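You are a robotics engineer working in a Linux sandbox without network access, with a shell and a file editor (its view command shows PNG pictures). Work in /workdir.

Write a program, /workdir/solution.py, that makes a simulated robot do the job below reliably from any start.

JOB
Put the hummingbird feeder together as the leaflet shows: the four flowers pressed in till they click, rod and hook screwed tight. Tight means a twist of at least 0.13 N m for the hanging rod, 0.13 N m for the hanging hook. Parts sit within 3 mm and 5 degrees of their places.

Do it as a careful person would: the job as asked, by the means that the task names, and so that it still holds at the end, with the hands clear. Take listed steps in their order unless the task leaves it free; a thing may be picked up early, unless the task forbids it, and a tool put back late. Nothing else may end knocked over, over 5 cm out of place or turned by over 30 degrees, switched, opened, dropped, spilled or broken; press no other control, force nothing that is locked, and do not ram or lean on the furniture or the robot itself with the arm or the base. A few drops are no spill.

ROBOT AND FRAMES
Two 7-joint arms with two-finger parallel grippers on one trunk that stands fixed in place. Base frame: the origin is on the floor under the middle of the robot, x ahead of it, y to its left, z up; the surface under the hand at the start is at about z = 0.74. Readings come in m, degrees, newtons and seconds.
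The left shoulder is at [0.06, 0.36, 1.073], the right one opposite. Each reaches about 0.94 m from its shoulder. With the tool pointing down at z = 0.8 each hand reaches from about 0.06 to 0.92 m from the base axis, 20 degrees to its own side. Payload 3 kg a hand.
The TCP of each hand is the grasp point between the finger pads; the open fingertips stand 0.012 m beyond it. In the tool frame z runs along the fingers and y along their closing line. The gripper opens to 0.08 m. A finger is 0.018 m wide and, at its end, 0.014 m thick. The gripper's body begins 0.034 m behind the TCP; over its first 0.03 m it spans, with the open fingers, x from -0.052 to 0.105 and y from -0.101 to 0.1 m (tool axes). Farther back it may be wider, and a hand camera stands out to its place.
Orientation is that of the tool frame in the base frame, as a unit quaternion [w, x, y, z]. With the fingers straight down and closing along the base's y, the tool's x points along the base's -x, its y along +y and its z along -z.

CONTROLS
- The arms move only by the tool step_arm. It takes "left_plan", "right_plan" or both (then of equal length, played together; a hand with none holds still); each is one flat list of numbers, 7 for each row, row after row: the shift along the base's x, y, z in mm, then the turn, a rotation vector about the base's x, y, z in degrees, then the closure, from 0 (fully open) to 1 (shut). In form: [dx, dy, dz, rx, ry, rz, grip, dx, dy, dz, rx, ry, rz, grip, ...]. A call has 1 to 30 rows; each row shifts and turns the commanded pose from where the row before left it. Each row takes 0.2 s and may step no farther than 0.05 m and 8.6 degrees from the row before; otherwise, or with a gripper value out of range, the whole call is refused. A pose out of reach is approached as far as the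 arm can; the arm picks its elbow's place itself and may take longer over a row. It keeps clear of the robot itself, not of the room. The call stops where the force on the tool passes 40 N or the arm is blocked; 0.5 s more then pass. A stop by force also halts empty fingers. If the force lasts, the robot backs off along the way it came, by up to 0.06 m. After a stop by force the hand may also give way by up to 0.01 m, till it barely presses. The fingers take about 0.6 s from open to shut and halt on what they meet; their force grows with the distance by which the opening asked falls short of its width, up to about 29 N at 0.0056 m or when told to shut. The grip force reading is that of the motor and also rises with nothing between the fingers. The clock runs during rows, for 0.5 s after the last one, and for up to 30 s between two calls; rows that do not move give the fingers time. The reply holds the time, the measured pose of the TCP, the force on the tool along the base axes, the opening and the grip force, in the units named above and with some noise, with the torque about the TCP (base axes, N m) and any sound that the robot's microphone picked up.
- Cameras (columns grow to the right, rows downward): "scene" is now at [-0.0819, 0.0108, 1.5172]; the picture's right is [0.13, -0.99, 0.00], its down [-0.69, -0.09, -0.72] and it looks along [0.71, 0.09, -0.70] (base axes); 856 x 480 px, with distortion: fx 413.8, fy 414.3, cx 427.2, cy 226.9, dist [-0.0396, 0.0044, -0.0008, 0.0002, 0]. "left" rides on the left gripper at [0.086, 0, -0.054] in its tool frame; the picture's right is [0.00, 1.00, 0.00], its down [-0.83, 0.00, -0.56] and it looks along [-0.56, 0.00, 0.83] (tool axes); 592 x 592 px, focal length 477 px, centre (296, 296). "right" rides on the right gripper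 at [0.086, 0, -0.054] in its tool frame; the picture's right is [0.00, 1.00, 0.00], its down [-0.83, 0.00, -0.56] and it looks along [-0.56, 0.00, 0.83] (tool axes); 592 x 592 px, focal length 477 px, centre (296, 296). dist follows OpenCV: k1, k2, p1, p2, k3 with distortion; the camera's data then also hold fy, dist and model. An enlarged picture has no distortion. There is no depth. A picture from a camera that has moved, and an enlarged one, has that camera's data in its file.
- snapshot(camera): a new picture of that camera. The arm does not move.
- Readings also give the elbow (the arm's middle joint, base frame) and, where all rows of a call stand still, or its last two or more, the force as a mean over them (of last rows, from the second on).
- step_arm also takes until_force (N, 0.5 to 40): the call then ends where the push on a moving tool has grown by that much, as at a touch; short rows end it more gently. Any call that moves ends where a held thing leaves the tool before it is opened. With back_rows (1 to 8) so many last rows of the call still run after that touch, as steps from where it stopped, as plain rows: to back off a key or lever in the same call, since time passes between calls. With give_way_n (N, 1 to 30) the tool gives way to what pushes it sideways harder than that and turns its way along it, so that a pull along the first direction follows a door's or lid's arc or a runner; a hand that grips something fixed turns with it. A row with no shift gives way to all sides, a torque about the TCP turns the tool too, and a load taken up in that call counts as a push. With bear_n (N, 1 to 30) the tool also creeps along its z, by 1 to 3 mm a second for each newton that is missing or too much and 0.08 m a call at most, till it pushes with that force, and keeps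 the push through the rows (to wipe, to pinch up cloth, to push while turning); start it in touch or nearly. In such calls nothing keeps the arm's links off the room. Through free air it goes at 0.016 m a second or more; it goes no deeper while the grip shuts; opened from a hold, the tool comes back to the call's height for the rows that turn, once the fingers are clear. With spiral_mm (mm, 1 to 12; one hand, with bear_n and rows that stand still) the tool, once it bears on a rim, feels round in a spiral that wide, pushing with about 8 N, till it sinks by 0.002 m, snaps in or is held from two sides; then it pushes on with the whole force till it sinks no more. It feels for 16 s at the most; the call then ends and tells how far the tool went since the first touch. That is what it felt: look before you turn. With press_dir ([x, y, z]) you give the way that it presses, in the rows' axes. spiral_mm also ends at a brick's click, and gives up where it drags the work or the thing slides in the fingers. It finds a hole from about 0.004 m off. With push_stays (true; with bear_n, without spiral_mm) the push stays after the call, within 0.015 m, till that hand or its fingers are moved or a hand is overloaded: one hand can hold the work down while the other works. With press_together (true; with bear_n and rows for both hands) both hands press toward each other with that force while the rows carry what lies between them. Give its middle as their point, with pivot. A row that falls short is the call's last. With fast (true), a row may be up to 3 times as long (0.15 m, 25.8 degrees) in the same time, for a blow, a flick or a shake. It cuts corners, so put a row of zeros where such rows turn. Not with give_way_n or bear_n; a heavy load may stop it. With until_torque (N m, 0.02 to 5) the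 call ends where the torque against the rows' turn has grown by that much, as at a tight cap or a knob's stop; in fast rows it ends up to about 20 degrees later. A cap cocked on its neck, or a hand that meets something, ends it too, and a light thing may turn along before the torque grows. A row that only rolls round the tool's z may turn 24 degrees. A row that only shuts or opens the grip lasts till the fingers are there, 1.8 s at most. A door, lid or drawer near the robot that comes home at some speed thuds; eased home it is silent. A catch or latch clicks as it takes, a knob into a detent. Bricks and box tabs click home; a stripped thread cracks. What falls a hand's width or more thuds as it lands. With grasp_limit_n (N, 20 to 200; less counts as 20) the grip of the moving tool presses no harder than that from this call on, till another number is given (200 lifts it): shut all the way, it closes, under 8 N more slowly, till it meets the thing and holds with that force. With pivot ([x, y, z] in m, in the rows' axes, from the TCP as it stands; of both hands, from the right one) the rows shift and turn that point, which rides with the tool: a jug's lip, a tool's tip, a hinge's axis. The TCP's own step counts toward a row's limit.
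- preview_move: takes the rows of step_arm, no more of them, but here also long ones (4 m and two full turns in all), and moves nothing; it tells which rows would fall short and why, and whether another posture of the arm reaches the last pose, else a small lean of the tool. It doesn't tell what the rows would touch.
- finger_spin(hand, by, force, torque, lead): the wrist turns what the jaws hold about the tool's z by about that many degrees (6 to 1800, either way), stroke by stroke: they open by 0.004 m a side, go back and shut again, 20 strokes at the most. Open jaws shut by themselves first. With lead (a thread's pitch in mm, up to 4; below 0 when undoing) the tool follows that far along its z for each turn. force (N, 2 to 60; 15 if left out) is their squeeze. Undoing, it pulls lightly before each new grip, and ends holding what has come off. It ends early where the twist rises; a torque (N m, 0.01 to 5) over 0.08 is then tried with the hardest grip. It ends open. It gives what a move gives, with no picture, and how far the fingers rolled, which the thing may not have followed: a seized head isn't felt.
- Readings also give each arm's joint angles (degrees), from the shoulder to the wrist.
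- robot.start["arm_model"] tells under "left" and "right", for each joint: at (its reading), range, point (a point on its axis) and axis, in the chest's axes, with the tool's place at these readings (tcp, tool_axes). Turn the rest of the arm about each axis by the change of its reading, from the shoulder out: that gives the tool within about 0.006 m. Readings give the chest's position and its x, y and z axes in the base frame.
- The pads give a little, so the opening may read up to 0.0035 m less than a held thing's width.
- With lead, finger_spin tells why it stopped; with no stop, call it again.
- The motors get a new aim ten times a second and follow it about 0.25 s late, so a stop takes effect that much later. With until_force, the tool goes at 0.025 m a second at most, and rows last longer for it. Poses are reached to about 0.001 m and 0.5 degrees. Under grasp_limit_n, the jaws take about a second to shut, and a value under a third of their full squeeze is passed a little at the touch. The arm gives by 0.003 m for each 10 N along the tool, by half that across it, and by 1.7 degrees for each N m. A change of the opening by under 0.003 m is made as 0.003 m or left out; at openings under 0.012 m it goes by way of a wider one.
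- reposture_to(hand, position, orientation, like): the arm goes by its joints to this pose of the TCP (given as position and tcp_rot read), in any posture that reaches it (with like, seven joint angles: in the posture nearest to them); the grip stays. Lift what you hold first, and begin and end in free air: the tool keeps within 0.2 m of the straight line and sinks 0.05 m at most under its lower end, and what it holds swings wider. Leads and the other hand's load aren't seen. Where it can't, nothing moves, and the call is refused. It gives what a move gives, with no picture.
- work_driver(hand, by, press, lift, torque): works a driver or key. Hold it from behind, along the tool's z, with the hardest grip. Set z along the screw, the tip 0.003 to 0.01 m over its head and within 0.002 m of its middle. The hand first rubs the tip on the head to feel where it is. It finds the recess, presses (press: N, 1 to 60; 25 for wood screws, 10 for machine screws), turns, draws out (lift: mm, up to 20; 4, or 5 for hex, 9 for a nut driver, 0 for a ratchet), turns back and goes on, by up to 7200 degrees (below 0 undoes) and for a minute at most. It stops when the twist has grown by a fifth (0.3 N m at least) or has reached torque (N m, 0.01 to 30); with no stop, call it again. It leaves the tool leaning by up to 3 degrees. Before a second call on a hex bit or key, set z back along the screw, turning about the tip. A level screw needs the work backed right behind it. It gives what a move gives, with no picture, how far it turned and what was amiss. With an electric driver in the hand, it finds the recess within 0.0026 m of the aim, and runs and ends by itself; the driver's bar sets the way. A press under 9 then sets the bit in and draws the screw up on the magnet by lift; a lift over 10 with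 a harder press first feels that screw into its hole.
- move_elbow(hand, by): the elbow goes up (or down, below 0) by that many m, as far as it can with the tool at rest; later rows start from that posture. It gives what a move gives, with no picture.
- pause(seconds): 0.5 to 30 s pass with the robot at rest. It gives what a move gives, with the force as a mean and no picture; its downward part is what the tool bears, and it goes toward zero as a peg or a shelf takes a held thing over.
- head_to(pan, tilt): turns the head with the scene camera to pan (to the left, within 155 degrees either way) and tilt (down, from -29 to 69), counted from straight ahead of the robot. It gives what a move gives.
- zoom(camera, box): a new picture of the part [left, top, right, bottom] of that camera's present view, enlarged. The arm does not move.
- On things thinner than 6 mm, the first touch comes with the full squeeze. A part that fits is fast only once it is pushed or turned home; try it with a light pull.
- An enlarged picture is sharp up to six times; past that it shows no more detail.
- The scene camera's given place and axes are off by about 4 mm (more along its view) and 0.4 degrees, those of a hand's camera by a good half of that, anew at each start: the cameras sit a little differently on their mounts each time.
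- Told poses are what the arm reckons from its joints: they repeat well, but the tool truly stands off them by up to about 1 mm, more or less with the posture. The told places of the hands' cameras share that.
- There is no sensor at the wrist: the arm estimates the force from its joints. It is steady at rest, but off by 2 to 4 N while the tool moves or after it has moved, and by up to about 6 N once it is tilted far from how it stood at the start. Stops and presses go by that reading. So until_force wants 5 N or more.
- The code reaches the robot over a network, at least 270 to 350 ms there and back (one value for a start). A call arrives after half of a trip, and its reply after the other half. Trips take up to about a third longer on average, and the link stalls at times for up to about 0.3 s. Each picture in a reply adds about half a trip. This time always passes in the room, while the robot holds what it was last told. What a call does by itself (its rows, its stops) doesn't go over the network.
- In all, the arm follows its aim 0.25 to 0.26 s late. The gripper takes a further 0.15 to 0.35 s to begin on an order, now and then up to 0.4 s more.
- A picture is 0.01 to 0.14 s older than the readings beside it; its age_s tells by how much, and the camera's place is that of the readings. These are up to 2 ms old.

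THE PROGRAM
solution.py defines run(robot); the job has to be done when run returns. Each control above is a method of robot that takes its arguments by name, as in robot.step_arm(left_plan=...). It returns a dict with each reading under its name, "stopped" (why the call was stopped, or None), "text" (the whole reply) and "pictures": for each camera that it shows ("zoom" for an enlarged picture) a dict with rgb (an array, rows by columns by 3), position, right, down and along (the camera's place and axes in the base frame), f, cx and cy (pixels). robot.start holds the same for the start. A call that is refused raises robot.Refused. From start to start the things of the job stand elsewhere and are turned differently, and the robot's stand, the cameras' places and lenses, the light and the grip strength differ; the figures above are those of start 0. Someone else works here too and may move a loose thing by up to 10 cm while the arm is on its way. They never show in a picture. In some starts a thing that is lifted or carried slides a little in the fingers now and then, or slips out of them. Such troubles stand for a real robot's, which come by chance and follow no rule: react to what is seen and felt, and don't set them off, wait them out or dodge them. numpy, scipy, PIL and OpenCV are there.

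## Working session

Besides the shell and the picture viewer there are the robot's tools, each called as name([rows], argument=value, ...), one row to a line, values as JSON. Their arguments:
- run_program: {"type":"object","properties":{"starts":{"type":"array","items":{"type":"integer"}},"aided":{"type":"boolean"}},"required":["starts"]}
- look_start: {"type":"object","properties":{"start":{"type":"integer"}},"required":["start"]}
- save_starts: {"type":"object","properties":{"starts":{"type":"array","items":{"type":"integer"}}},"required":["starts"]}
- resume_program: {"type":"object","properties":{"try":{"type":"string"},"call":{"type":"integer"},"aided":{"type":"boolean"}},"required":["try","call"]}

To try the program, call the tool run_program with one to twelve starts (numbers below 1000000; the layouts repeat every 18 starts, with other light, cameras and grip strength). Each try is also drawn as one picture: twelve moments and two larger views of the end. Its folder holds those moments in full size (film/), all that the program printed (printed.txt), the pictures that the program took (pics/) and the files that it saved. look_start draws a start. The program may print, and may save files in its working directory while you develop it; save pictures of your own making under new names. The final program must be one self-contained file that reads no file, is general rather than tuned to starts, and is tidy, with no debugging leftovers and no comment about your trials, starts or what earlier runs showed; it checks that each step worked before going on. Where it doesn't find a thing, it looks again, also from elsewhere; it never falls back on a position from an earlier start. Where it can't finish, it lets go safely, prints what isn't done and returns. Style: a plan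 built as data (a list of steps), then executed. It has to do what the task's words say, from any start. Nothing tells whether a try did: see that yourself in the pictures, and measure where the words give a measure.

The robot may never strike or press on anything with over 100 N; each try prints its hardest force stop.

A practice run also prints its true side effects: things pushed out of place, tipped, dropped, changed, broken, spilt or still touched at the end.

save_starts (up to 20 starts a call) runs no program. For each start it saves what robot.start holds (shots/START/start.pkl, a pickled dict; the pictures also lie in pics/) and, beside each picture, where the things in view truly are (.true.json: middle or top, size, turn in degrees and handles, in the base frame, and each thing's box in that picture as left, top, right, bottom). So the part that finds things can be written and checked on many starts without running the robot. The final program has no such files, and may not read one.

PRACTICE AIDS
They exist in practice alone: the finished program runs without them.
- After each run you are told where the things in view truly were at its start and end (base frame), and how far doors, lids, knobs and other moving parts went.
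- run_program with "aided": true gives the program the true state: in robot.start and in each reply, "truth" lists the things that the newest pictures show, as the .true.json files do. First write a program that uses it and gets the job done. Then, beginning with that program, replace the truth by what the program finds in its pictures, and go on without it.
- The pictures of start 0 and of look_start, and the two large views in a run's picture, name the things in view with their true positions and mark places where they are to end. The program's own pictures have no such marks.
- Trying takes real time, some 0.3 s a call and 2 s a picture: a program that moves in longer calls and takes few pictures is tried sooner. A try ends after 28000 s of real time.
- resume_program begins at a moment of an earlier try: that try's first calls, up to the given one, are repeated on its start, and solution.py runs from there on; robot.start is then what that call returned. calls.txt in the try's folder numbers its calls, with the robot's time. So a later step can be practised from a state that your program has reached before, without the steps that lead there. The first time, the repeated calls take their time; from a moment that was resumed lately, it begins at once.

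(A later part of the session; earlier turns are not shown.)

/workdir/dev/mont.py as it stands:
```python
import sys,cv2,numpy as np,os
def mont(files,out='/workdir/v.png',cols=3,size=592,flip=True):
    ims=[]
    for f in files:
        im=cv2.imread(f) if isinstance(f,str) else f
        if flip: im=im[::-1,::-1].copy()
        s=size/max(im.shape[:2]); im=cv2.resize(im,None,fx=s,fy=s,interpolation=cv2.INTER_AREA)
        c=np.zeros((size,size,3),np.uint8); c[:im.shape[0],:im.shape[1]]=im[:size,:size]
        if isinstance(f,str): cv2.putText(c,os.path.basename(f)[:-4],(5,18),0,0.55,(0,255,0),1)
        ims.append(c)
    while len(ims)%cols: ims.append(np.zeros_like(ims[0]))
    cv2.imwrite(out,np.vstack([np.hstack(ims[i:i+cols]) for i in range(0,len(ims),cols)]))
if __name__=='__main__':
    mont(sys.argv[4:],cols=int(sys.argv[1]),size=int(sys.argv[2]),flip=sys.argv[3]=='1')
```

```bash
cd /workdir; cat dev/p4_arm.py dev/p5_hand.py dev/p6_scene.py
```

```text
# ---------------------------------------------------------------- arms

class Arm:
    """Kinematics of one arm, for whole batches of postures (degrees)."""
    EASY = np.array([0., 15., 0., 110., 0., 65., -45.])

    def __init__(self, model, chest):
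        self.at = np.array(model["at"], float)
        self.low, self.high = np.array(model["range"], float).T
        self.points = np.array(model["point"], float) + chest
        self.ways = unit(np.array(model["axis"], float))
        self.tool = pose(model["tcp"] + chest, Rot.from_matrix(np.transpose(model["tool_axes"])).as_matrix())

    def forward(self, q):
        """The tool's poses, and a point and the axis of every joint."""
        angles = np.radians(np.atleast_2d(q) - self.at)
        n = len(angles)
        R, t = np.tile(np.eye(3), (n, 1, 1)), np.zeros((n, 3))
        points, ways = np.zeros((n, 7, 3)), np.zeros((n, 7, 3))
        for j in range(7):
            points[:, j], ways[:, j] = R @ self.points[j] + t, R @ self.ways[j]
            k, a = skew(self.ways[j]), angles[:, j, None, None]
            R = R @ (np.eye(3) + np.sin(a) * k + (1 - np.cos(a)) * (k @ k))
            t = points[:, j] - R @ self.points[j]
        return pose(t, R) @ self.tool, points, ways

    def solve(self, goals, seed, rounds=45):
        """Postures near the seeds that reach the goals, and their room to the joint limits (degrees; below 0: none)."""
        goals = np.reshape(goals, (-1, 4, 4))
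        q = np.array(np.broadcast_to(seed, (len(goals), 7)), float)
        weight = np.array([1, 1, 1, .3, .3, .3])
        for rest in range(rounds, -1, -1):
            tool, points, ways = self.forward(q)
            shift, spin = difference(tool, goals)
            error = np.hstack([shift, np.radians(spin)]) * weight
            J = np.swapaxes(np.concatenate([np.cross(ways, place(tool)[:, None] - points), ways], 2) * weight, 1, 2)
            Jt = np.swapaxes(J, 1, 2)
            back = Jt @ np.linalg.inv(J @ Jt + 2e-4 * np.eye(6))
            step = np.degrees(back @ error[..., None])[..., 0]
            if rest > 8:
                wish = (self.EASY - q) * [.02, 0, .08, 0, .05, 0, 0] + 0.5 * (np.clip(q, self.low + 25, self.high - 25) - q)
                step += wish - (back @ (J @ wish[..., None]))[..., 0]
            step *= np.minimum(1, 15 / (np.abs(step).max(1, keepdims=True) + 1e-9))
            q = np.clip(q + step, self.low + 1, self.high - 1)
        room = np.minimum(np.minimum(q - self.low, self.high - q).min(1), np.minimum(q[:, 3] - 25, q[:, 5] - 8))
        return q, np.where(norm(error) < 1.5 * MM, room, -1.)

    def postures(self, goals):
        """An elbow-up posture for every goal, and its room."""
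        goals = np.reshape(goals, (-1, 4, 4))
        best, room = np.tile(self.EASY, (len(goals), 1)), np.full(len(goals), -1.)
        for roll in (-45., -150., 60.):
            todo = np.flatnonzero(room < 20)
            if len(todo):
                q, new = self.solve(goals[todo], np.r_[self.EASY[:6], roll])
                better = new > room[todo]
                best[todo[better]], room[todo[better]] = q[better], new[better]
        return best, room

    def balls(self, q):
        """For every posture, balls (centre, radius) that cover upper arm, elbow, forearm and wrist."""
        _, p, way = self.forward(q)
        forearm = way[:, 4] * np.sign(np.sum(way[:, 4] * (p[:, 3] - p[:, 5]), 1, keepdims=True))
        parts = [*((p[:, 0] + share * (p[:, 2] - p[:, 0]), .07) for share in (.4, .7, 1)),
                 *((p[:, 5] + forearm * length, .075) for length in (.08, .15, .22, .29, .36)),
                 *((p[:, 3] + way[:, 3] * side, .065) for side in (-.06, .06)),
                 *((p[:, 5] + way[:, 5] * side, .058) for side in (-.07, 0, .07))]
        return np.stack([balls(centres, radius) for centres, radius in parts], 1)


def balls(centres, radius):
    return np.c_[centres, np.full(len(centres), radius)]


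def box(x, y, z):
    """Centre and half size of a box given by its spans in mm."""
    spans = np.array([x, y, z], float) * MM
    return spans.mean(1), np.abs(spans[:, 1] - spans[:, 0]) / 2


def box_around(points):
    return box(*np.c_[points.min(0), points.max(0)] / MM)


def gripper_boxes(opening, shut=None):
    """The gripper in its tool frame: pads, shanks, body, camera, wrist; with `shut`, all that it sweeps in closing so far."""
    inner, outer = np.array([opening if shut is None else shut, opening]) / MM / 2
    return [*(box((-9, 9), (s * inner, s * (outer + 14)), (-6, 12)) for s in (-1, 1)),
            *(box((-11, 11), (s * (inner + 7), s * (outer + 26)), (-34, -6)) for s in (-1, 1)),
            box((-23, 23), (-103, 103), (-60, -34)), box((-33, 33), (-105, 105), (-110, -55)),
            box((-53, -25), (-19, 19), (-86, -45)), box((70, 110), (-17, 17), (-84, -44)),
            box((25, 80), (-8, 8), (-105, -68)), box((-48, 48), (-48, 48), (-250, -100)),
            box((-48, 48), (-95, 95), (-160, -105))]


def box_points(boxes, spacing=1.):
    """Points on the faces of boxes; at the widest spacing, their corners."""
    found = []
    for centre, half in boxes:
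        shares = grid(*(np.linspace(-1, 1, int(2 * h / spacing) + 2) for h in half)).reshape(-1, 3)
        found.append(centre + half * shares[np.abs(shares).max(1) == 1])
    return np.vstack(found)


def box_gaps(poses, boxes, obstacles):
    """For every pose of a tool, the least distance from its boxes to any of the balls."""
    gaps = np.ones(len(poses))
    radii = np.float32(obstacles[:, 3])
    for first in range(0, len(poses) if len(obstacles) else 0, 40):
        batch = slice(first, first + 40)
        local = np.ascontiguousarray(np.moveaxis(carry(inverse(poses[batch]), obstacles[:, :3]), -1, 0), np.float32)
        nearest = np.inf
        for centre, half in boxes:
            squares = sum(np.maximum(np.abs(along - float(c)) - float(h), 0) ** 2 for along, c, h in zip(local, centre, half))
            nearest = np.minimum(nearest, squares)
        gaps[batch] = (np.sqrt(nearest) - radii).min(1)
    return gaps


def ball_gaps(sets, obstacles):
    """For every set of balls, its least distance to the obstacles."""
    return np.array([(cdist(own[:, :3], obstacles[:, :3]) - own[:, 3:] - obstacles[:, 3]).min() for own in sets])


# ---------------------------------------------------------------- hands

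CAMERA = pose([0.086, 0, -0.054], turn(Y, -34.15) @ turn(UP, 90))
FOCAL, PIXELS = 476.7, 592
WIDE = 0.08
STILL = (np.zeros(3), np.zeros(3))


def tool(azimuth, tilt=0.):
    """The tool pointing down with its camera toward an azimuth, then tilted so that the camera rises."""
    return turn(UP, np.add(azimuth, 180)) @ turn(Y, tilt) @ DOWN


def backed(T, by):
    return shifted(T, -axis(T) * by)


class Link:
    """The robot, its latest readings and what it has heard."""

    def __init__(self, robot):
        self.robot, self.state, self.heard = robot, dict(robot.start), ""

    def call(self, control, **arguments):
        try:
            reply = getattr(self.robot, control)(**arguments)
        except self.robot.Refused as refusal:
            raise Refusal(f"{control} was refused: {refusal}") from refusal
        self.state.update(reply)
        self.heard += "".join(line for line in reply["text"].splitlines() if "heard" in line)
        return reply


class Hand:
    """One arm with its gripper, its camera and the thing that it holds."""

    def __init__(self, link, name):
        self.link, self.name, self.side = link, name, 1 if name == "left" else -1
        self.arm = Arm(link.state["arm_model"][name], np.array(link.state["chest position"]))
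        self.mount, self.calibrated, self.balance = CAMERA, False, None
        self.closure = 1 - min(self.opening, WIDE) / WIDE
        self.load = self.hold = self.seat = self.taken = None

    def read(self, what):
        return np.array(self.link.state[f"{self.name}_{what}"], float)

    @property
    def pose(self):
        w, *xyz = self.read("tcp_rot")
        return pose(self.read("position"), Rot.from_quat([*xyz, w]).as_matrix())

    @property
    def joints(self):
        return self.read("joint angles")

    @property
    def opening(self):
        return float(self.read("opening"))

    @property
    def azimuth(self):
        return heading(axes(self.pose) @ X)

    def boxes(self):
        """The gripper and its load, in the tool frame."""
        load = [box_around(carry(self.seat, self.load.shape.corners))] if self.load else []
        return gripper_boxes(self.opening) + load

    def shell(self, T=None):
        """The gripper and its load as an obstacle, where they are or in another pose."""
        return balls(carry(self.pose if T is None else T, box_points(self.boxes(), 0.014)), 2 * MM)

    def links(self):
        return self.arm.balls(self.joints)[0]

    def screens(self):
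        return [(self.pose @ pose(centre), half + 0.5 * MM) for centre, half in gripper_boxes(self.opening)]

    def follow(self, reply):
        """Keeps the load's pose up to date, and notices its loss."""
        if self.load:
            if self.opening < self.hold.least or "left the tool" in str(reply["stopped"]):
                lost, self.load = self.load, None
                raise Trouble(f"the {lost.shape.name} slipped out of the {self.name} hand")
            self.load.pose = self.pose @ self.seat
        return reply

    def rows(self, rows, **options):
        """Plays rows of (shift in m, turn in degrees) with the grip as it is."""
        for first in range(0, len(rows), 30):
            plan = [float(v) for shift, spin in rows[first:first + 30] for v in (*(shift / MM), *spin, self.closure)]
            reply = self.follow(self.link.call("step_arm", **{f"{self.name}_plan": plan}, **options))
            if reply["stopped"]:
                break
        return reply

    def step(self, shift, spin=(0, 0, 0), pace=0.025, **options):
        """A straight move; `pace` is the longest row."""
        count = int(max(1, np.ceil(norm(shift) / pace), np.ceil(norm(spin) / 7)))
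        return self.rows([(np.divide(shift, count), np.divide(spin, count))] * count + [STILL] * 2, **options)

    def move(self, T, **options):
        return self.step(*difference(self.pose, T), **options)

    def settle(self, T):
        """Moves to a pose in free air and trims what is left."""
        for _ in range(2):
            shift, spin = difference(self.pose, T)
            if (norm(shift) > 0.3 * MM or norm(spin) > 0.5) and self.step(shift, spin)["stopped"]:
                raise Trouble(f"the {self.name} hand met something on its way")

    def roll(self, degrees, about=None, **options):
        """Turns about the vertical (below 0: clockwise from above), through the TCP or through a point."""
        count = int(np.ceil(abs(degrees) / (23 if about is None else 8))) or 1
        arm = 0 * X if about is None else place(self.pose) - about
        shifts = np.diff(turn(UP, np.linspace(0, degrees, count + 1)) @ arm, axis=0)
        way = UP if about is not None else -axis(self.pose)
        return self.rows([(shift, way * degrees / count) for shift in shifts] + [STILL], **options)

    def repose(self, T, q):
        x, y, z, w = Rot.from_matrix(axes(T)).as_quat()
        reply = self.follow(self.link.call("reposture_to", hand=self.name, position=place(T).tolist(),
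                                           orientation=[float(v) for v in (w, x, y, z)], like=[float(v) for v in q]))
        if reply["stopped"]:
            raise Trouble(f"the {self.name} arm was stopped: {reply['stopped']}")

    def jaws(self, opening):
        self.load = None
        closure = float(np.clip(1 - opening / WIDE, 0, 1))
        if closure != self.closure:
            self.closure = closure
            self.rows([STILL])

    def take(self, thing, hold):
        """Shuts the jaws on a thing, which they bring to their middle."""
        self.jaws(0)
        if not hold.least < self.opening < hold.width + 3 * MM:
            raise Trouble(f"the {self.name} hand shut to {self.opening / MM:.1f} mm on the {thing.shape.name}")
        seat = inverse(self.pose) @ thing.pose
        self.load, self.hold, self.taken = thing, hold, axes(thing.pose)
        self.seat = shifted(seat, -Y * carry(seat, UP * hold.level)[1])

    def look(self, centre=None, radius=None):
        """A picture; with a centre, enlarged to show that much around it."""
        camera = self.pose @ self.mount
        if centre is None:
            picture = self.link.call("snapshot", camera=self.name)["pictures"][self.name]
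        else:
            local = carry(inverse(camera), centre)
            half = np.clip(FOCAL * radius * norm(local) / local[2] ** 2, 50, PIXELS / 2)
            middle = np.clip(PIXELS / 2 + FOCAL * local[:2] / local[2], half, PIXELS - half)
            corners = [int(round(v)) for v in (*(middle - half), *(middle + half))]
            picture = self.link.call("zoom", camera=self.name, box=corners)["pictures"]["zoom"]
        return View(picture, camera, self.screens()[:4], 1 if self.balance is None else self.balance)

    def calibrate(self):
        """Finds how the camera sits on the gripper from the edges of the finger pads."""
        view, pads = self.look(), pads_shape(self.opening)
        view.screens = []
        starts = [shifted(self.pose, axes(view.camera) @ way * 4 * MM) for way in (0 * X, X, -X, Y, -Y)]
        best = max((fit(pads, T, [view], (5, 5, 5, .15, .15, .2)) for T in starts), key=lambda found: found.score)
        if best.score > 0.6:
            self.mount, self.calibrated = inverse(best.pose) @ view.camera, True

    def balance_colours(self):
        """Takes the camera's colour cast from a picture that the table fills."""
        picture = cv2.blur(self.look().rgb[:400], (5, 5)) + 1
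        self.balance = TABLE_HUE / np.median((picture / picture[..., 1:2]).reshape(-1, 3), 0)

    def twist(self):
        """The torque about the vertical, as a mean of many readings."""
        return np.mean([self.link.call("pause", seconds=0.5)[f"{self.name}_wrist_torque"][2] for _ in range(12)])


# ---------------------------------------------------------------- the table and what is on it

PARTS = (DISH, COVER, FLOWER, FLOWER, FLOWER, FLOWER, ROD, MOAT, HOOK)
SURE = 0.45
BACK = grid(np.arange(0.89, 1.06, 0.005), np.arange(-0.5, 0.7, 0.005), [TABLE])[:, :, 0]


class Scene:
    """The board, the loose parts, and the parts that have become the feeder."""

    def __init__(self, edge):
        self.board, self.loose, self.feeder, self.unseen = None, [], [], []
        self.near, self.bare = edge, np.zeros(BACK.shape[:2], bool)

    @property
    def things(self):
        return [thing for thing in (self.board, *self.loose, *self.feeder) if thing]

    def besides(self, *things):
        return [thing for thing in self.things if thing not in things]

    def mounted(self, shape):
        return [thing for thing in self.feeder if thing.shape is shape]

    def missing(self, held=()):
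        shapes = [BOARD, *PARTS]
        for thing in (*self.things, *held):
            shapes.remove(thing.shape)
        return shapes

    def add(self, thing):
        if thing.shape is BOARD:
            self.board = thing
        else:
            self.loose.append(thing)

    def note_bare(self, views):
        """Notes where the table behind the parts shows bare; elsewhere something may stand on it."""
        for view in views:
            colour = view.sample(cv2.blur(view.rgb, (5, 5)), view.project(BACK)) + 4
            table = norm(np.log(colour / colour[..., 1:2] / TABLE_HUE)) < 0.24
            spots = BACK.reshape(-1, 3)
            seen = ~view.hidden(spots)
            parts = view.among(self.things, None, BACK.mean((0, 1))).hidden(spots, behind=0) & seen
            self.bare |= ndimage.median_filter((seen & table.ravel() | parts).reshape(table.shape), 5)

    def shift_feeder(self, part, T):
        """Slides and turns the whole feeder on the table so that one of its parts gets to a pose."""
        change = upright(pose([*place(T)[:2], place(part.pose)[2]], axes(T))) @ inverse(part.pose)
        for thing in self.feeder:
            thing.pose = change @ thing.pose

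    def obstacles(self, focus=None, but=None):
        """The things as balls: coarse ones, and fine ones round a point."""
        found = [balls(np.array([[0, 0, -9.]]), 0)]
        for thing in self.besides(but) + self.unseen:
            coarse = carry(thing.pose, thing.shape.sparse)
            if focus is not None:
                fine = thing.cloud
                found.append(balls(fine[norm(fine - focus) < 0.06], 0))
                coarse = coarse[np.abs(norm(coarse - focus) - 0.18) < 0.125]
            found.append(balls(coarse, 2 * MM))
        found = np.vstack(found)
        return found[np.abs(found[:, 2] - TABLE) > 2 * MM]

    def room(self, poses, boxes):
        """How far a tool stays above the table, and short of whatever stands behind the parts."""
        x, y, z = np.moveaxis(carry(poses, box_points(boxes, 0.08)), -1, 0)
        free = ndimage.minimum_filter(np.cumprod(self.bare, 0).sum(0), 9)
        far = np.interp(y, BACK[0, :, 1], BACK[0, 0, 0] + 0.005 * free)
        return np.minimum(z - TABLE, far + 0.3 * (z - TABLE) - x).min(-1)

    def free_spots(self, radius, ys, but=None):
        """Spots on the near part of the table, and how far a round thing would stand from all others there."""
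        spots = grid(np.arange(self.near + 0.1, 0.7, 0.01), ys, [TABLE]).reshape(-1, 3)
        gaps = [cdist(spots[:, :2], carry(thing.pose, thing.shape.sparse)[:, :2]).min(1) + 0.035 * (thing.shape is COVER)
                for thing in self.besides(but)]
        return spots, np.min(gaps, 0) - radius

    def find_big(self, shape, views, centre, floor=TABLE):
        found = best_fit(shape, flat_guesses(shape, views, centre, floor), views, STANDING, reaches=COARSE, slack=1.5)
        return found.pose if found.score > (0.38 if shape is BOARD else 0.55) else None

    def feeder_spin(self, views, most):
        """By how much the cover has turned, at the most by so many degrees, from where its flowers show."""
        cover = self.mounted(COVER)[0]
        spins = np.arange(-most, most, 0.5)
        rings = np.vstack([circle(radius, 13.5, n=18) for radius in (4, 10, 13, 19, 21)]) * MM
        signs = np.repeat([1, 1, 1, -1.5, -1.5], 18)
        flowers = self.mounted(FLOWER)
        points = np.vstack([place(flower.pose) - place(cover.pose) + rings for flower in flowers])
        spots = place(cover.pose) + points @ np.swapaxes(turn(UP, spins), 1, 2)
        merit = sum(np.clip(view.sample(view.feature("yellow"), view.project(spots)), 0, 0.6) for view in views)
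        return spins[np.argmax(merit @ np.tile(signs, len(flowers)))]
```

```bash
cd /workdir; cat dev/p7_planner.py; cat dev/x_log.py dev/dv.py dev/t_plan.py dev/e1.py
```

```text
# ---------------------------------------------------------------- choosing grips, postures and paths

class Hold:
    """Grips on one section of a part, as poses of the TCP in the part's frame, and what they are good for.

    From a grip the part can be mounted, or passed to the other hand, or only be shifted to a better spot.
    """

    def __init__(self, use, width, play, grips, costs, level):
        self.use, self.grips, self.costs, self.level = use, grips, costs, level * MM
        self.width, self.opening, self.least = width * MM, (width + play) * MM, max(width - 4.5, 1.5) * MM
        self.boxes = gripper_boxes(self.opening, self.width)


def across(use, width, play, level, tilts, below=False, spins=range(0, 360, 15), backs=(0, 2, 4)):
    """The jaws close across the part's axis; the fingers reach to `level` on it, from above or from below (mm)."""
    tilt, spin, back = grid(tilts, spins, backs).reshape(-1, 3).T
    R, side = turn(Y, tilt) @ DOWN, np.where(tilt < 0, -1, 1)
    corner = np.outer(side * np.interp(np.abs(tilt), [0, 20, 45, 70, 90], [9, 4.5, 0.5, -4, -8]), X)
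    offset = np.einsum("nij,nj->ni", R, np.c_[-9 * side, 0 * side, 12 + back])
    grips = pose(UP * level * MM, turn(UP, spin) @ turn(X, 180 * below)) @ pose((corner - offset) * MM, R)
    return Hold(use, width, play, grips, 0.25 * back + (use == "mount") * (tilt / 55) ** 2, level)


def lengthwise(use, length, play, short, spins):
    """The jaws close along the part's axis on its lowest `length`; the fingertips stay `short` of the axis (mm)."""
    spin, roll, back = grid(spins, (90, 270), (0, 1)).reshape(-1, 3).T
    grips = pose(UP * length / 2 * MM, turn(UP, spin) @ turn(Y, 90) @ turn(UP, roll))
    return Hold(use, length, play, grips @ pose(np.outer(short + 12 + back, UP) * MM, DOWN), back, length / 2)


HOLDS = {
    DISH: [across("mount", 13.5, 16, 35.5, range(-30, 31, 10), backs=[0])],
    COVER: [across("mount", 29, 16, 15.5, range(-20, 21, 10), backs=[0])],
    FLOWER: [across("mount", 16, 8, 14.5, range(-30, 51, 10)),
             across("pass", 8.8, 8, 7.1, range(-60, 91, 10), below=True, backs=(0, 2)),
             across("shift", 16, 8, 14.5, (-90, -75, -60, -45, 60, 75, 90))],
    ROD: [across("mount", 20.7, 10, 85, [0], backs=[0]), across("pass", 5.4, 11, 38, (-90, -80, -70, -60)),
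          across("shift", 20.7, 10, 80, (-30, -20, -10, 10, 20, 30, 40), backs=[0]),
          across("shift", 20.7, 10, 76, (-90, 90))],
    MOAT: [across("mount", 49.5, 10, 7, range(-30, 41, 10)), across("pass", 49.5, 10, 18, range(-40, 91, 10), below=True)],
    HOOK: [across("mount", 4, 12, 41.5, [0], spins=(0, 180), backs=[0]),
           across("pass", 21.8, 7, 0, (-90, -85), spins=range(0, 360, 10), backs=(0, 2, 4, 5)),
           across("pass", 21.8, 7, 14, (60, 70, 80), below=True, spins=range(0, 360, 10)),
           across("shift", 4, 12, 41.5, (-30, -15, 15, 30), spins=(0, 180), backs=[0]),
           lengthwise("shift", 17.5, 7, 3.5, (82, 90, 98, 262, 270, 278))],
}
DETOURS = {"mount": 0, "pass": 3, "shift": 9}
APPROACH = 0.05
Option = namedtuple("Option", "cost index pose posture")
Pickup = namedtuple("Pickup", "cost hand thing hold grip use posture")
Meeting = namedtuple("Meeting", "cost giver taker hold grip")


def tightness(gaps, ample=6 * MM):
    """What it costs to pass that close to something."""
    return np.where(gaps > ample / 8, 6 * np.maximum(1 - gaps / ample, 0) ** 2, np.inf)


def raised(T, height):
    return shifted(T, np.multiply.outer(np.maximum(height - place(T)[..., 2], 0), UP))


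def spun(poses, step=15):
    """The poses, each turned in steps about the vertical through it."""
    poses = np.reshape(poses, (-1, 1, 4, 4))
    return pose(place(poses), turn(UP, np.arange(0, 360, step)) @ axes(poses)).reshape(-1, 4, 4)


class Planner:
    """Picks the cheapest of many candidate poses; moves nothing."""

    def __init__(self, scene, hands):
        self.scene, self.hands = scene, hands

    def other(self, hand):
        return self.hands[hand is self.hands[0]]

    def clearance(self, poses, costs, boxes, obstacles, ample=6 * MM):
        """The costs of the poses, with their nearness to the table and to the obstacles added."""
        costs = costs + tightness(self.scene.room(poses, boxes) * 1.5, ample)
        possible = np.isfinite(costs)
        costs[possible] += tightness(box_gaps(poses[possible], boxes, obstacles), ample)
        return costs

    def options(self, hand, poses, costs, links=None, shell=None, count=120):
        """The poses that the arm reaches, clear of another arm's links and shell; the cheapest first."""
        stretch = norm(place(backed(poses, 0.207)) - hand.arm.points[0])
        order = np.argsort(costs + np.maximum(stretch - 0.7, 0) * 20 + (stretch > 0.81) * 1e3)[:count]
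        order = order[np.isfinite(costs[order])]
        if not len(order):
            return []
        q, room = hand.arm.postures(poses[order])
        total = costs[order] + np.where(room > 3, 25 / (np.abs(room) + 3), np.inf)
        if links is not None:
            gaps = ball_gaps(hand.arm.balls(q), np.vstack([links, shell]))
            total += tightness(np.minimum(gaps, box_gaps(poses[order], hand.boxes(), links)) - 0.02, 0.05)
        return [Option(total[i], order[i], poses[order[i]], q[i]) for i in np.argsort(total) if np.isfinite(total[i])]

    def pickups(self, thing):
        """The best few ways for either hand to take a loose thing."""
        obstacles, own, found = self.scene.obstacles(thing.middle, but=thing), balls(thinned(thing.cloud, 3 * MM), 0), []
        for hold in HOLDS[thing.shape]:
            poses = thing.pose @ hold.grips
            slant = angle(axis(poses), -UP)
            costs = self.clearance(poses, np.where(slant < 78, hold.costs + (slant / 70) ** 2, np.inf), hold.boxes, obstacles)
            for moved, boxes, others in ((shifted(poses, UP * 0.02), hold.boxes, obstacles), (poses, hold.boxes[2:], own)):
                costs[np.isinf(self.clearance(moved, costs, boxes, others))] = np.inf
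            for hand in self.hands:
                found += [Pickup(best.cost + DETOURS[hold.use], hand, thing, hold, hold.grips[best.index], hold.use, best.posture)
                          for best in self.options(hand, poses, costs)[:12:4]]
        return found

    def pickup(self, things, seats):
        """The cheapest way to take one of the things; a grip from which it can't go on serves to shift it."""
        best = None
        for way in sorted((way for thing in things for way in self.pickups(thing)), key=lambda way: way.cost):
            if best and way.cost > best.cost - 1:
                break
            onward = (self.delivery(way.hand, way.hold, inverse(way.grip), seats) if way.use == "mount" else
                      self.meeting(way.hand, way.thing.shape, way.hold, inverse(way.grip)) if way.use == "pass" else None)
            way = (way._replace(cost=way.cost + onward.cost) if onward else
                   way._replace(cost=way.cost + 2 + DETOURS["shift"] - DETOURS[way.use], use="shift"))
            best = min(best or way, way, key=lambda way: way.cost)
        return best

    def delivery(self, hand, hold, seat, seats):
        """The best pose of the tool for setting its load onto one of the seats; its camera looks toward the other hand."""
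        poses = spun(seats) @ inverse(seat)
        costs = self.clearance(poses, 0.4 * (1 - hand.side * axes(poses)[:, 1, 0]), hold.boxes,
                               self.scene.obstacles(place(seats).mean(0)))
        return next(iter(self.options(hand, poses, costs)), None)

    def meeting(self, giver, shape, given, seat):
        """Poses in which the other hand can take the giver's load by its final hold."""
        taker, hold = self.other(giver), HOLDS[shape][0]
        fingers = balls(carry(inverse(seat), box_points(given.boxes, 5 * MM)), 0)
        grips = hold.grips[hold.costs < 0.01]
        beside = tightness(box_gaps(grips, hold.boxes, fingers) - 3 * MM, 8 * MM)
        if np.isinf(beside).all():
            return None
        azimuth, slant, spin, y, z = grid(taker.side * np.array([50, 90, 130]), (10, 40, 70, 100), range(0, 360, 30),
                                          (-0.15, -0.03), (0.9, 0.97, 1.04)).reshape(-1, 5).T
        parts = pose(np.c_[0 * y + self.scene.near + 0.18, y, z], turn(UP, azimuth) @ turn(Y, slant) @ turn(UP, spin))
        obstacles, poses = self.scene.obstacles()[::3], parts @ inverse(seat)
        costs = (z - 0.9) * 6 + (angle(axis(poses), -giver.side * Y - UP) / 60) ** 2 + (slant / 110) ** 2
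        costs[np.argsort(costs)[400:]] = np.inf
        costs = self.clearance(poses, costs, given.boxes, obstacles, 0.06)
        found = []
        for offer in self.options(giver, poses, costs)[:24:2]:
            takes = parts[offer.index] @ grips
            shell = balls(carry(offer.pose, box_points(given.boxes, 0.03)), 0)
            costs = self.clearance(takes, beside, hold.boxes, obstacles, 0.06)
            for take in self.options(taker, takes, costs, giver.arm.balls(offer.posture)[0], shell)[:1]:
                found.append(Meeting(offer.cost + take.cost, offer, take, hold, grips[take.index]))
        return min(found, key=lambda meeting: meeting.cost, default=None)

    def lookout(self, worker, points):
        """A pose from which the other hand's camera sees the points past the worker, across the worker's own view."""
        watcher, focus = self.other(worker), points.mean(0)
        azimuth, elevation, distance = grid(range(0, 360, 15), (18, 26, 36), (0.27, 0.34)).reshape(-1, 3).T
        R = tool(azimuth, elevation - 44)
        eyes = focus + turn(UP, azimuth) @ turn(Y, -elevation) @ X * distance[:, None]
        poses = np.concatenate([[watcher.pose], pose(eyes - R @ place(CAMERA), R)])
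        costs = self.clearance(poses, 0, gripper_boxes(WIDE), np.vstack([self.scene.obstacles()[::2], worker.shell()]), 0.07)
        screens, own = worker.screens()[4:], place(worker.pose @ CAMERA) - focus
        for i in np.flatnonzero(np.isfinite(costs)):
            camera = poses[i] @ CAMERA
            way = place(camera) - focus
            hidden = np.any([blocked(place(camera), points, *screen) for screen in screens], 0)
            costs[i] += (12 * hidden.mean() + ((angle(way, own) - 95) / 35) ** 2 + (angle(axis(camera), -way) / 22) ** 4
                         + 5 * norm(way) + ((angle(way, UP) - 62) / 15) ** 2 + 0.7 * (i > 0))
        return next(iter(self.options(watcher, poses, costs, worker.links(), worker.shell())), None)

    def leaning(self, worker):
        """A pose in which the other hand's shut fingers bear on the cover between two flowers while the worker turns."""
        helper, cover = self.other(worker), self.scene.mounted(COVER)[0]
        gap, aside, tilt = grid((45, 135, 225, 315), range(-60, 61, 10), (-36, -40, -44)).reshape(-1, 3).T
        gap = gap + heading(axes(cover.pose) @ X)
        R = tool(gap + aside, tilt)
        poses = pose(place(cover.pose) + turn(UP, gap) @ [0.047, 0, 0.0125] - R @ [0.009, 0, 0.012], R)
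        shell = np.vstack([worker.shell(worker.pose @ pose(R=turn(UP, spin))) for spin in (0, 20, 40)])
        boxes = gripper_boxes(0)
        costs = self.clearance(shifted(poses, UP * 5 * MM), (aside / 60) ** 2, boxes, self.scene.obstacles(place(cover.pose)))
        costs += tightness(box_gaps(poses, boxes, shell), 0.04)
        return next(iter(self.options(helper, poses, costs, worker.links(), shell[::3])), None)

    def route(self, hand, goal, posture):
        """Poses and postures by which the arm gets to the goal: straight up, across by its joints, straight down."""
        other, boxes = self.other(hand), hand.boxes()
        things, arm = self.scene.obstacles(but=hand.load), np.vstack([other.links(), other.shell()[::2]])
        for height in (0, 0.86, 0.92, 0.98, 1.05):
            ends = raised(np.array([hand.pose, goal]), height)
            q, room = hand.arm.solve(ends, [hand.joints, posture], rounds=8)
            if room[1] < 0:
                continue
            path = np.vstack([np.linspace(hand.joints, q[0], 5), np.linspace(*q, 35), np.linspace(q[1], posture, 5)])
            poses = hand.arm.forward(path)[0]
            way = np.r_[0, np.cumsum(norm(np.diff(carry(poses, box_points(boxes)), axis=0)).max(1))]
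            gaps = np.minimum(box_gaps(poses, boxes, things), self.scene.room(poses, boxes))
            need = np.minimum(np.minimum(gaps[0] + 0.1 * way, gaps[-1] + 0.1 * (way[-1] - way)), 0.035) - 2 * MM
            apart = np.minimum(box_gaps(poses, boxes, arm), ball_gaps(hand.arm.balls(path), arm))
            if np.all(gaps >= need) and apart.min() > min(apart[0] - 2 * MM, 0.02):
                return ends, q




# ================================================================ development only
import pickle, traceback, functools, os
np.set_printoptions(precision=4,suppress=True,linewidth=200)
G=dict(n=0,depth=0,B=None,k=0)
def now(): return f"[{G['n']:4d} {float(G['B'].link.state['clock']) if G['B'] else 0:6.1f}]"
def say(*a):
    with open('log.txt','a') as f: f.write(now()+' '*(G['depth']+1)+' '.join(str(x) for x in a)+'\n')
_print=print
def print(*a,**k):
    say('##',*a)
    if not str(a[0]).startswith('Done'): _print(now(),*a)
def mm(v): return np.round(np.asarray(v)/MM,1).tolist()
def desc(T): return f"{mm(place(T))} t{angle(axis(T),UP):.1f} h{heading(axes(T)@X):.0f}"
_call=Link.call
def call(self,control,**kw):
    try: r=_call(self,control,**kw)
    except Refusal as e: say('REFUSED',str(e)[:200]); raise
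    G['n']+=1
    if self.state['clock']>LIMIT: _print('LIMIT'); raise SystemExit
    extra=[l for l in r['text'].split('\n') if l and not l.startswith(('left','right','chest','head ','clock','picture','The picture'))]
    if (r['stopped'] or any('heard' in l for l in extra)) :
        h='left' if 'left_plan' in kw or kw.get('hand')=='left' else 'right'
        say('  ~',control,h,{k:v for k,v in kw.items() if 'plan' not in k and k not in('like','position','orientation','hand')},' | '.join(extra).replace('the force on the tool changed by as much as was asked','force').split('; the commanded')[0][:150],'F',r.get(h+'_force'),'at',mm(r.get(h+'_position')))
    return r
Link.call=call
def overlay(name,views,items):
    ims=[]
    for view in views:
        im=(255*(np.clip(view.rgb[:,:,::-1],0,255)/255.)**0.8).astype(np.uint8).copy()
        for shape,T in items:
            for pts,n,ft in edges(shape,T,view):
                for u in view.project(pts): cv2.circle(im,tuple(np.round(u*16).astype(int)),12,(255,255,0),-1,cv2.LINE_AA,4)
        ims.append(cv2.resize(im,(592,592)))
    cv2.imwrite(f"v{G['n']:04d}_{name}.jpg",np.hstack(ims))
def dump(name,**kw):
    def lite(v):
        v=copy.copy(v); v.features={}; v.rgb=cv2.imencode('.png',np.clip(v.rgb*.8,0,255).astype(np.uint8))[1]; return v.__dict__
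    kw['views']=[[lite(v) for v in vs] for vs in kw['views']]
    pickle.dump(kw,open(f"d{G['n']:04d}_{name}.pkl",'wb'))
def traced(cls,name,show=None):
    f=getattr(cls,name)
    @functools.wraps(f)
    def g(self,*a,**k):
        tag=' '.join(x.name if isinstance(x,(Hand,Shape)) else x.shape.name if isinstance(x,Thing) else '' for x in a).strip()
        if show is None: say(name,tag)
        G['depth']+=1
        try: r=f(self,*a,**k)
        finally: G['depth']-=1
        if show: say(name,tag,'->',show(r,self,*a))
        return r
    setattr(cls,name,g)
for n in 'survey hand_over put_down recover park start_thread come_over run_down tighten'.split(): traced(Builder,n)
traced(Builder,'find_feeder',lambda r,s,*a:(r,s.scene.feeder and desc(s.scene.feeder[-1].pose)))
traced(Builder,'overlook',lambda r,s,c,az:(c[:2],[h.calibrated for h in s.hands]))
traced(Builder,'stroke',lambda r,s,h,p,d:f"{d:.0f} spin {r} part {desc(p.pose)} q7 {h.joints[6]:.0f} az {h.azimuth:.0f}")
traced(Builder,'travel',lambda r,s,h,*a:f"{mm(place(h.pose))} t{angle(axis(h.pose),-UP):.0f} az{h.azimuth:.0f} q{h.joints.round().astype(int).tolist()}")
traced(Builder,'insert',lambda r,s,st:f"load {desc(r[0].load.pose)} seat {desc(r[1].pose)}")
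traced(Hand,'take',lambda r,s,*a:f"{s.opening/MM:.1f}")
traced(Hand,'twist',lambda r,s:f"{r:.3f}")
traced(Scene,'add',lambda r,s,t:desc(t.pose))
traced(Planner,'pickup',lambda w,s,*a:w and f"{w.hand.name} {w.use} hold{HOLDS[w.thing.shape].index(w.hold)} cost {w.cost:.1f} {desc(w.thing.pose)}")
traced(Planner,'meeting',lambda w,s,*a:w and f"cost {w.cost:.1f}")
traced(Planner,'leaning',lambda w,s,*a:w and f"cost {w.cost:.1f}")
traced(Planner,'lookout',lambda w,s,*a:w and f"cost {w.cost:.1f}")
_best=best_fit
def best_fit(shape,starts,views,*how,**o):
    f=_best(shape,starts,views,*how,**o); G['last']=(shape,starts,views,how,o,f); return f
_sight=Builder.sight
def sight(self,hand,thing,doubt,starts=None):
    before=thing.pose
    try: _sight(self,hand,thing,doubt,starts)
    finally:
        shape,st,views,how,o,f=G['last']; d=inverse(hand.pose)
        say('sight',hand.name,shape.name,f'{f.score:.2f} moved(tool)',mm(carry(d@f.pose,shape.middle)-carry(d@before,shape.middle)),f'{angle(axis(before),axis(f.pose)):.1f}deg',desc(f.pose))
        overlay('sight_'+shape.name,views,[(shape,f.pose)])
        dump('sight',views=[views],shape=shape.name,starts=st,doubt=doubt,pose=f.pose,hand=hand.pose)
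Builder.sight=sight
_compare=Builder.compare
def compare(self,hand,part,base):
    p0,b0=part.pose,base.pose
    fits=_compare(self,hand,part,base)
    say('compare',part.shape.name,f'{fits[0].score:.2f} {fits[1].score:.2f} part',desc(fits[0].pose),'by',mm(place(fits[0].pose)-place(p0)),'base',desc(fits[1].pose),'by',mm(place(fits[1].pose)-place(b0)))
    overlay('compare_'+part.shape.name,fits[1].views,[(base.shape,fits[1].pose),(part.shape,fits[0].pose)])
    dump('compare',views=[f.views for f in fits],shapes=[part.shape.name,base.shape.name],starts=[p0,b0],poses=[f.pose for f in fits],hand=hand.pose)
    return fits
Builder.compare=compare
SHAPES={s.name:s for s in (FLOWER,ROD,HOOK,MOAT,COVER,DISH,BOARD)}
class Pk(pickle.Pickler):
    def persistent_id(s,o):
        if isinstance(o,Shape): return ('shape',o.name)
        if isinstance(o,Hold): return next(('hold',k.name,v.index(o)) for k,v in HOLDS.items() if o in v)
        if isinstance(o,Link): return ('link',)
        if isinstance(o,type) and o.__name__ in ('Thing','Scene','Hand','Arm'): return ('class',o.__name__)
class Un(pickle.Unpickler):
    def persistent_load(s,p): return SHAPES[p[1]] if p[0]=='shape' else HOLDS[SHAPES[p[1]]][p[2]] if p[0]=='hold' else s.link if p[0]=='link' else globals()[p[1]]
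def truths(B,names):
    if 'truth' not in B.link.state: return
    B.link.call('snapshot',camera='scene'); B.link.call('pause',seconds=.5)
    for t in B.link.state['truth']:
        if any(n in t['name'] for n in names): say('   TRUTH',t['name'],mm(t['centre']),'yaw',t.get('yaw'),'tilt',t.get('tilt'))
_carry=carry_out
def carry_out(B,step):
    G['B']=B; k=[s is step for s in PLAN].index(True)
    if k<RESUME[1]: return True
    Pk(open(f'state{k}.pkl','wb')).dump((B.scene,B.hands,B.link.state['arm_model'],G['n']))
    say('=====',k,step.text)
    try: ok=_carry(B,step)
    except Exception:
        _print(traceback.format_exc()[-900:]); raise SystemExit
    truths(B,[step.shape.name,'dish'])
    if k>=STOP: raise SystemExit
    return ok
RESUME=(None,0); STOP=99; LIMIT=1500
_run=run
def run(robot):
    try:
        if not RESUME[0]: return _run(robot)
        link=Link(robot); u=Un(open(f'{RESUME[0]}/state{RESUME[1]}.pkl','rb')); u.link=link
        B=Builder.__new__(Builder); B.link=link; B.scene,B.hands,link.state['arm_model'],G['n']=u.load(); G['B']=B
        B.planner=Planner(B.scene,B.hands); B.other=B.planner.other; link.call('pause',seconds=.5)
        for step in PLAN:
            if not carry_out(B,step): break
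        for hand in B.hands: B.park(hand)
    except SystemExit: pass
import sys,pickle,glob,os
sys.path.insert(0,'/workdir/dev')
for f in sorted(glob.glob('/workdir/dev/p[1-8]_*.py')): exec(compile(open(f).read(),f,'exec'))
from mont import mont
np.set_printoptions(precision=4,suppress=True,linewidth=160)
def load(f): return pickle.load(open(f,'rb'))
def draw(view,items,crop=None):
    im=(255*(np.clip(view.rgb[:,:,::-1],0,255)/255.)**0.8).astype(np.uint8).copy()
    for shape,T in items:
        for pts,n,ft in edges(shape,T,view):
            for u in view.project(pts): cv2.circle(im,tuple(np.round(u*16).astype(int)),12,(255,255,0),-1,cv2.LINE_AA,4)
    return im
def V(d,b=1.): return View(d['pic'],d['camera'],d['screens'],b)
def bal(d):
    im=cv2.blur(d['pic']['rgb'][:400].astype(np.float32),(5,5))+1; return TABLE_HUE/np.median((im/im[...,1:2]).reshape(-1,3),0)
def survey_data(s): return load(glob.glob(f'/workdir/runs/02[345]_start{s}/survey.pkl')[0])
def scatter(sets,xr,yr,size=560,step=.2,xs=None):
    im=np.full((size,size,3),255,np.uint8); f=lambda x,y:(((np.asarray(x)-xr[0])/(xr[1]-xr[0])*size).astype(int),(size-(np.asarray(y)-yr[0])/(yr[1]-yr[0])*size).astype(int))
    for x in np.arange(xr[0],xr[1],xs or step): u=int(f(x,0)[0]); cv2.line(im,(u,0),(u,size),(220,220,220)); cv2.putText(im,f'{x:.1f}',(u,size-4),0,.35,(0,0,0))
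    for y in np.arange(yr[0],yr[1],step): v=int(f(0,y)[1]); cv2.line(im,(0,v),(size,v),(220,220,220)); cv2.putText(im,f'{y:.1f}',(0,v),0,.35,(0,0,0))
    for x,y,c in sets:
        u,v=f(x,y); k=(u>=0)&(u<size)&(v>=0)&(v<size); im[v[k],u[k]]=c
    return im
SHAPES={s.name:s for s in (FLOWER,ROD,HOOK,MOAT,COVER,DISH,BOARD)}
def undump(f):
    d=load(f); out=[]
    for vs in d['views']:
        o=[]
        for w in vs:
            v=View.__new__(View); v.__dict__.update(w); v.rgb=cv2.imdecode(w['rgb'],1).astype(np.float32)/.8; v.features={}; o.append(v)
        out.append(o)
    d['views']=out; return d
def mm(v): return np.round(np.asarray(v)/MM,1).tolist()
def desc(T): return f"{mm(place(T))} t{angle(axis(T),UP):.1f} h{heading(axes(T)@X):.0f}"
class Rb: pass
class Un(pickle.Unpickler):
    def persistent_load(s,p): return SHAPES[p[1]] if p[0]=='shape' else HOLDS[SHAPES[p[1]]][p[2]] if p[0]=='hold' else s.link if p[0]=='link' else globals()[p[1]]
def state(run,k):
    r=Rb(); r.start=load(f"/workdir/shots/{int(run.split('start')[1])%18}/start.pkl"); link=Link(r); u=Un(open(f'/workdir/runs/{run}/state{k}.pkl','rb')); u.link=link
    B=Builder.__new__(Builder); B.link=link; B.scene,B.hands,link.state['arm_model'],n=u.load(); B.planner=Planner(B.scene,B.hands); B.other=B.planner.other
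    return B
def put(hand,T,q=None):
    if q is None: q=hand.arm.postures(T)[0][0]
    x,y,z,w=Rot.from_matrix(axes(T)).as_quat(); hand.link.state.update({hand.name+'_position':place(T),hand.name+'_tcp_rot':[w,x,y,z],hand.name+'_joint angles':q})
import sys,time; exec(open('/workdir/dev/dv.py').read())
SH={s.name:s for s in (FLOWER,ROD,HOOK,MOAT,COVER,DISH,BOARD)}
class Rb: pass
def world(s):
    r=Rb(); r.start=load(f'shots/{s}/start.pkl'); B=Builder(r)
    for n,T in load(f'dev/world{s}.pkl')[0]: B.scene.add(Thing(SH[n],T))
    SS=survey_data(s); b=[bal(w) for w in SS[0]['wide']]
    for S in SS: B.scene.note_bare([V(w,k) for w,k in zip(S['wide'],b)])
    return B
if __name__=='__main__':
  for s in map(int,sys.argv[1:]):
    B=world(s); sc=B.scene; out=f'{s:2d}'; t0=time.time()
    for step in PLAN:
        seats=B.seats(step)
        w=B.planner.pickup([t for t in sc.loose if t.shape is step.shape],seats)
        if w is None: out+=f' | {step.shape.name} NONE'; t=[t for t in sc.loose if t.shape is step.shape][0]
        else:
            t=w.thing; T=t.pose@w.grip
            #.delivery(w.hand,w.hold,inverse(w.grip),seats) if w.use=='mount' else B.planner.meeting(w.hand,t.shape,w.hold,inverse(w.grip))
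            gap=box_gaps(T[None],w.hold.boxes,sc.obstacles(t.middle,but=t))[0]
            if w.cost>3: out+=f" | {t.shape.name[:2]}{angle(axis(t.pose),UP):.0f} {w.hand.name[0]}{dict(mount='',shift='S').get(w.use,'P')}{HOLDS[t.shape].index(w.hold)} t{angle(axis(T),-UP):.0f} g{min(gap/MM,99):.0f} {w.cost:.1f}"
        sc.loose.remove(t); t.pose=seats[0]; sc.feeder.append(t)
        if step.shape is DISH: 0 and f' {place(t.pose)[:2].round(2)}'
    print(out,round(time.time()-t0),flush=True)
RESUME=('/workdir/runs/027_start1',6)
def tz(hand,tag):
    hand.look(); hand.link.call('pause',seconds=.5); T=hand.link.state['truth']
    r=[t for t in T if 'rod' in t['name']][0]; c=[t for t in T if 'cover' in t['name']][0]
    say(tag,'rod',mm(r['centre']),r['yaw'],r['tilt'],'cover',c['yaw'],'hand',mm(place(hand.pose)),round(hand.azimuth),'F',hand.read('force'),hand.opening)
def run_down(self,hand,part):
    hold=HOLDS[ROD][0]
    for name,up,per,opts in (('asis',0,23,dict(bear_n=7)),('high',5,23,dict(bear_n=7)),('nobear',0,23,{}),('slow',0,10,dict(bear_n=7)),('nobear high',5,23,{}),('bear3',5,23,dict(bear_n=3))):
        hand.settle(shifted(self.screw_grip(hand,part),UP*up*MM)); tz(hand,name+' start')
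        hand.jaws(0); tz(hand,'  shut')
        n=int(np.ceil(180/per)); hand.rows([(0*X,-UP*180/n)]*n+[STILL],**opts); tz(hand,'  turned')
        hand.jaws(.045); tz(hand,'  open')
        hand.roll(180); tz(hand,'  back')
        self.sight_screw(hand,part)
    raise SystemExit
Builder.run_down=run_down
```

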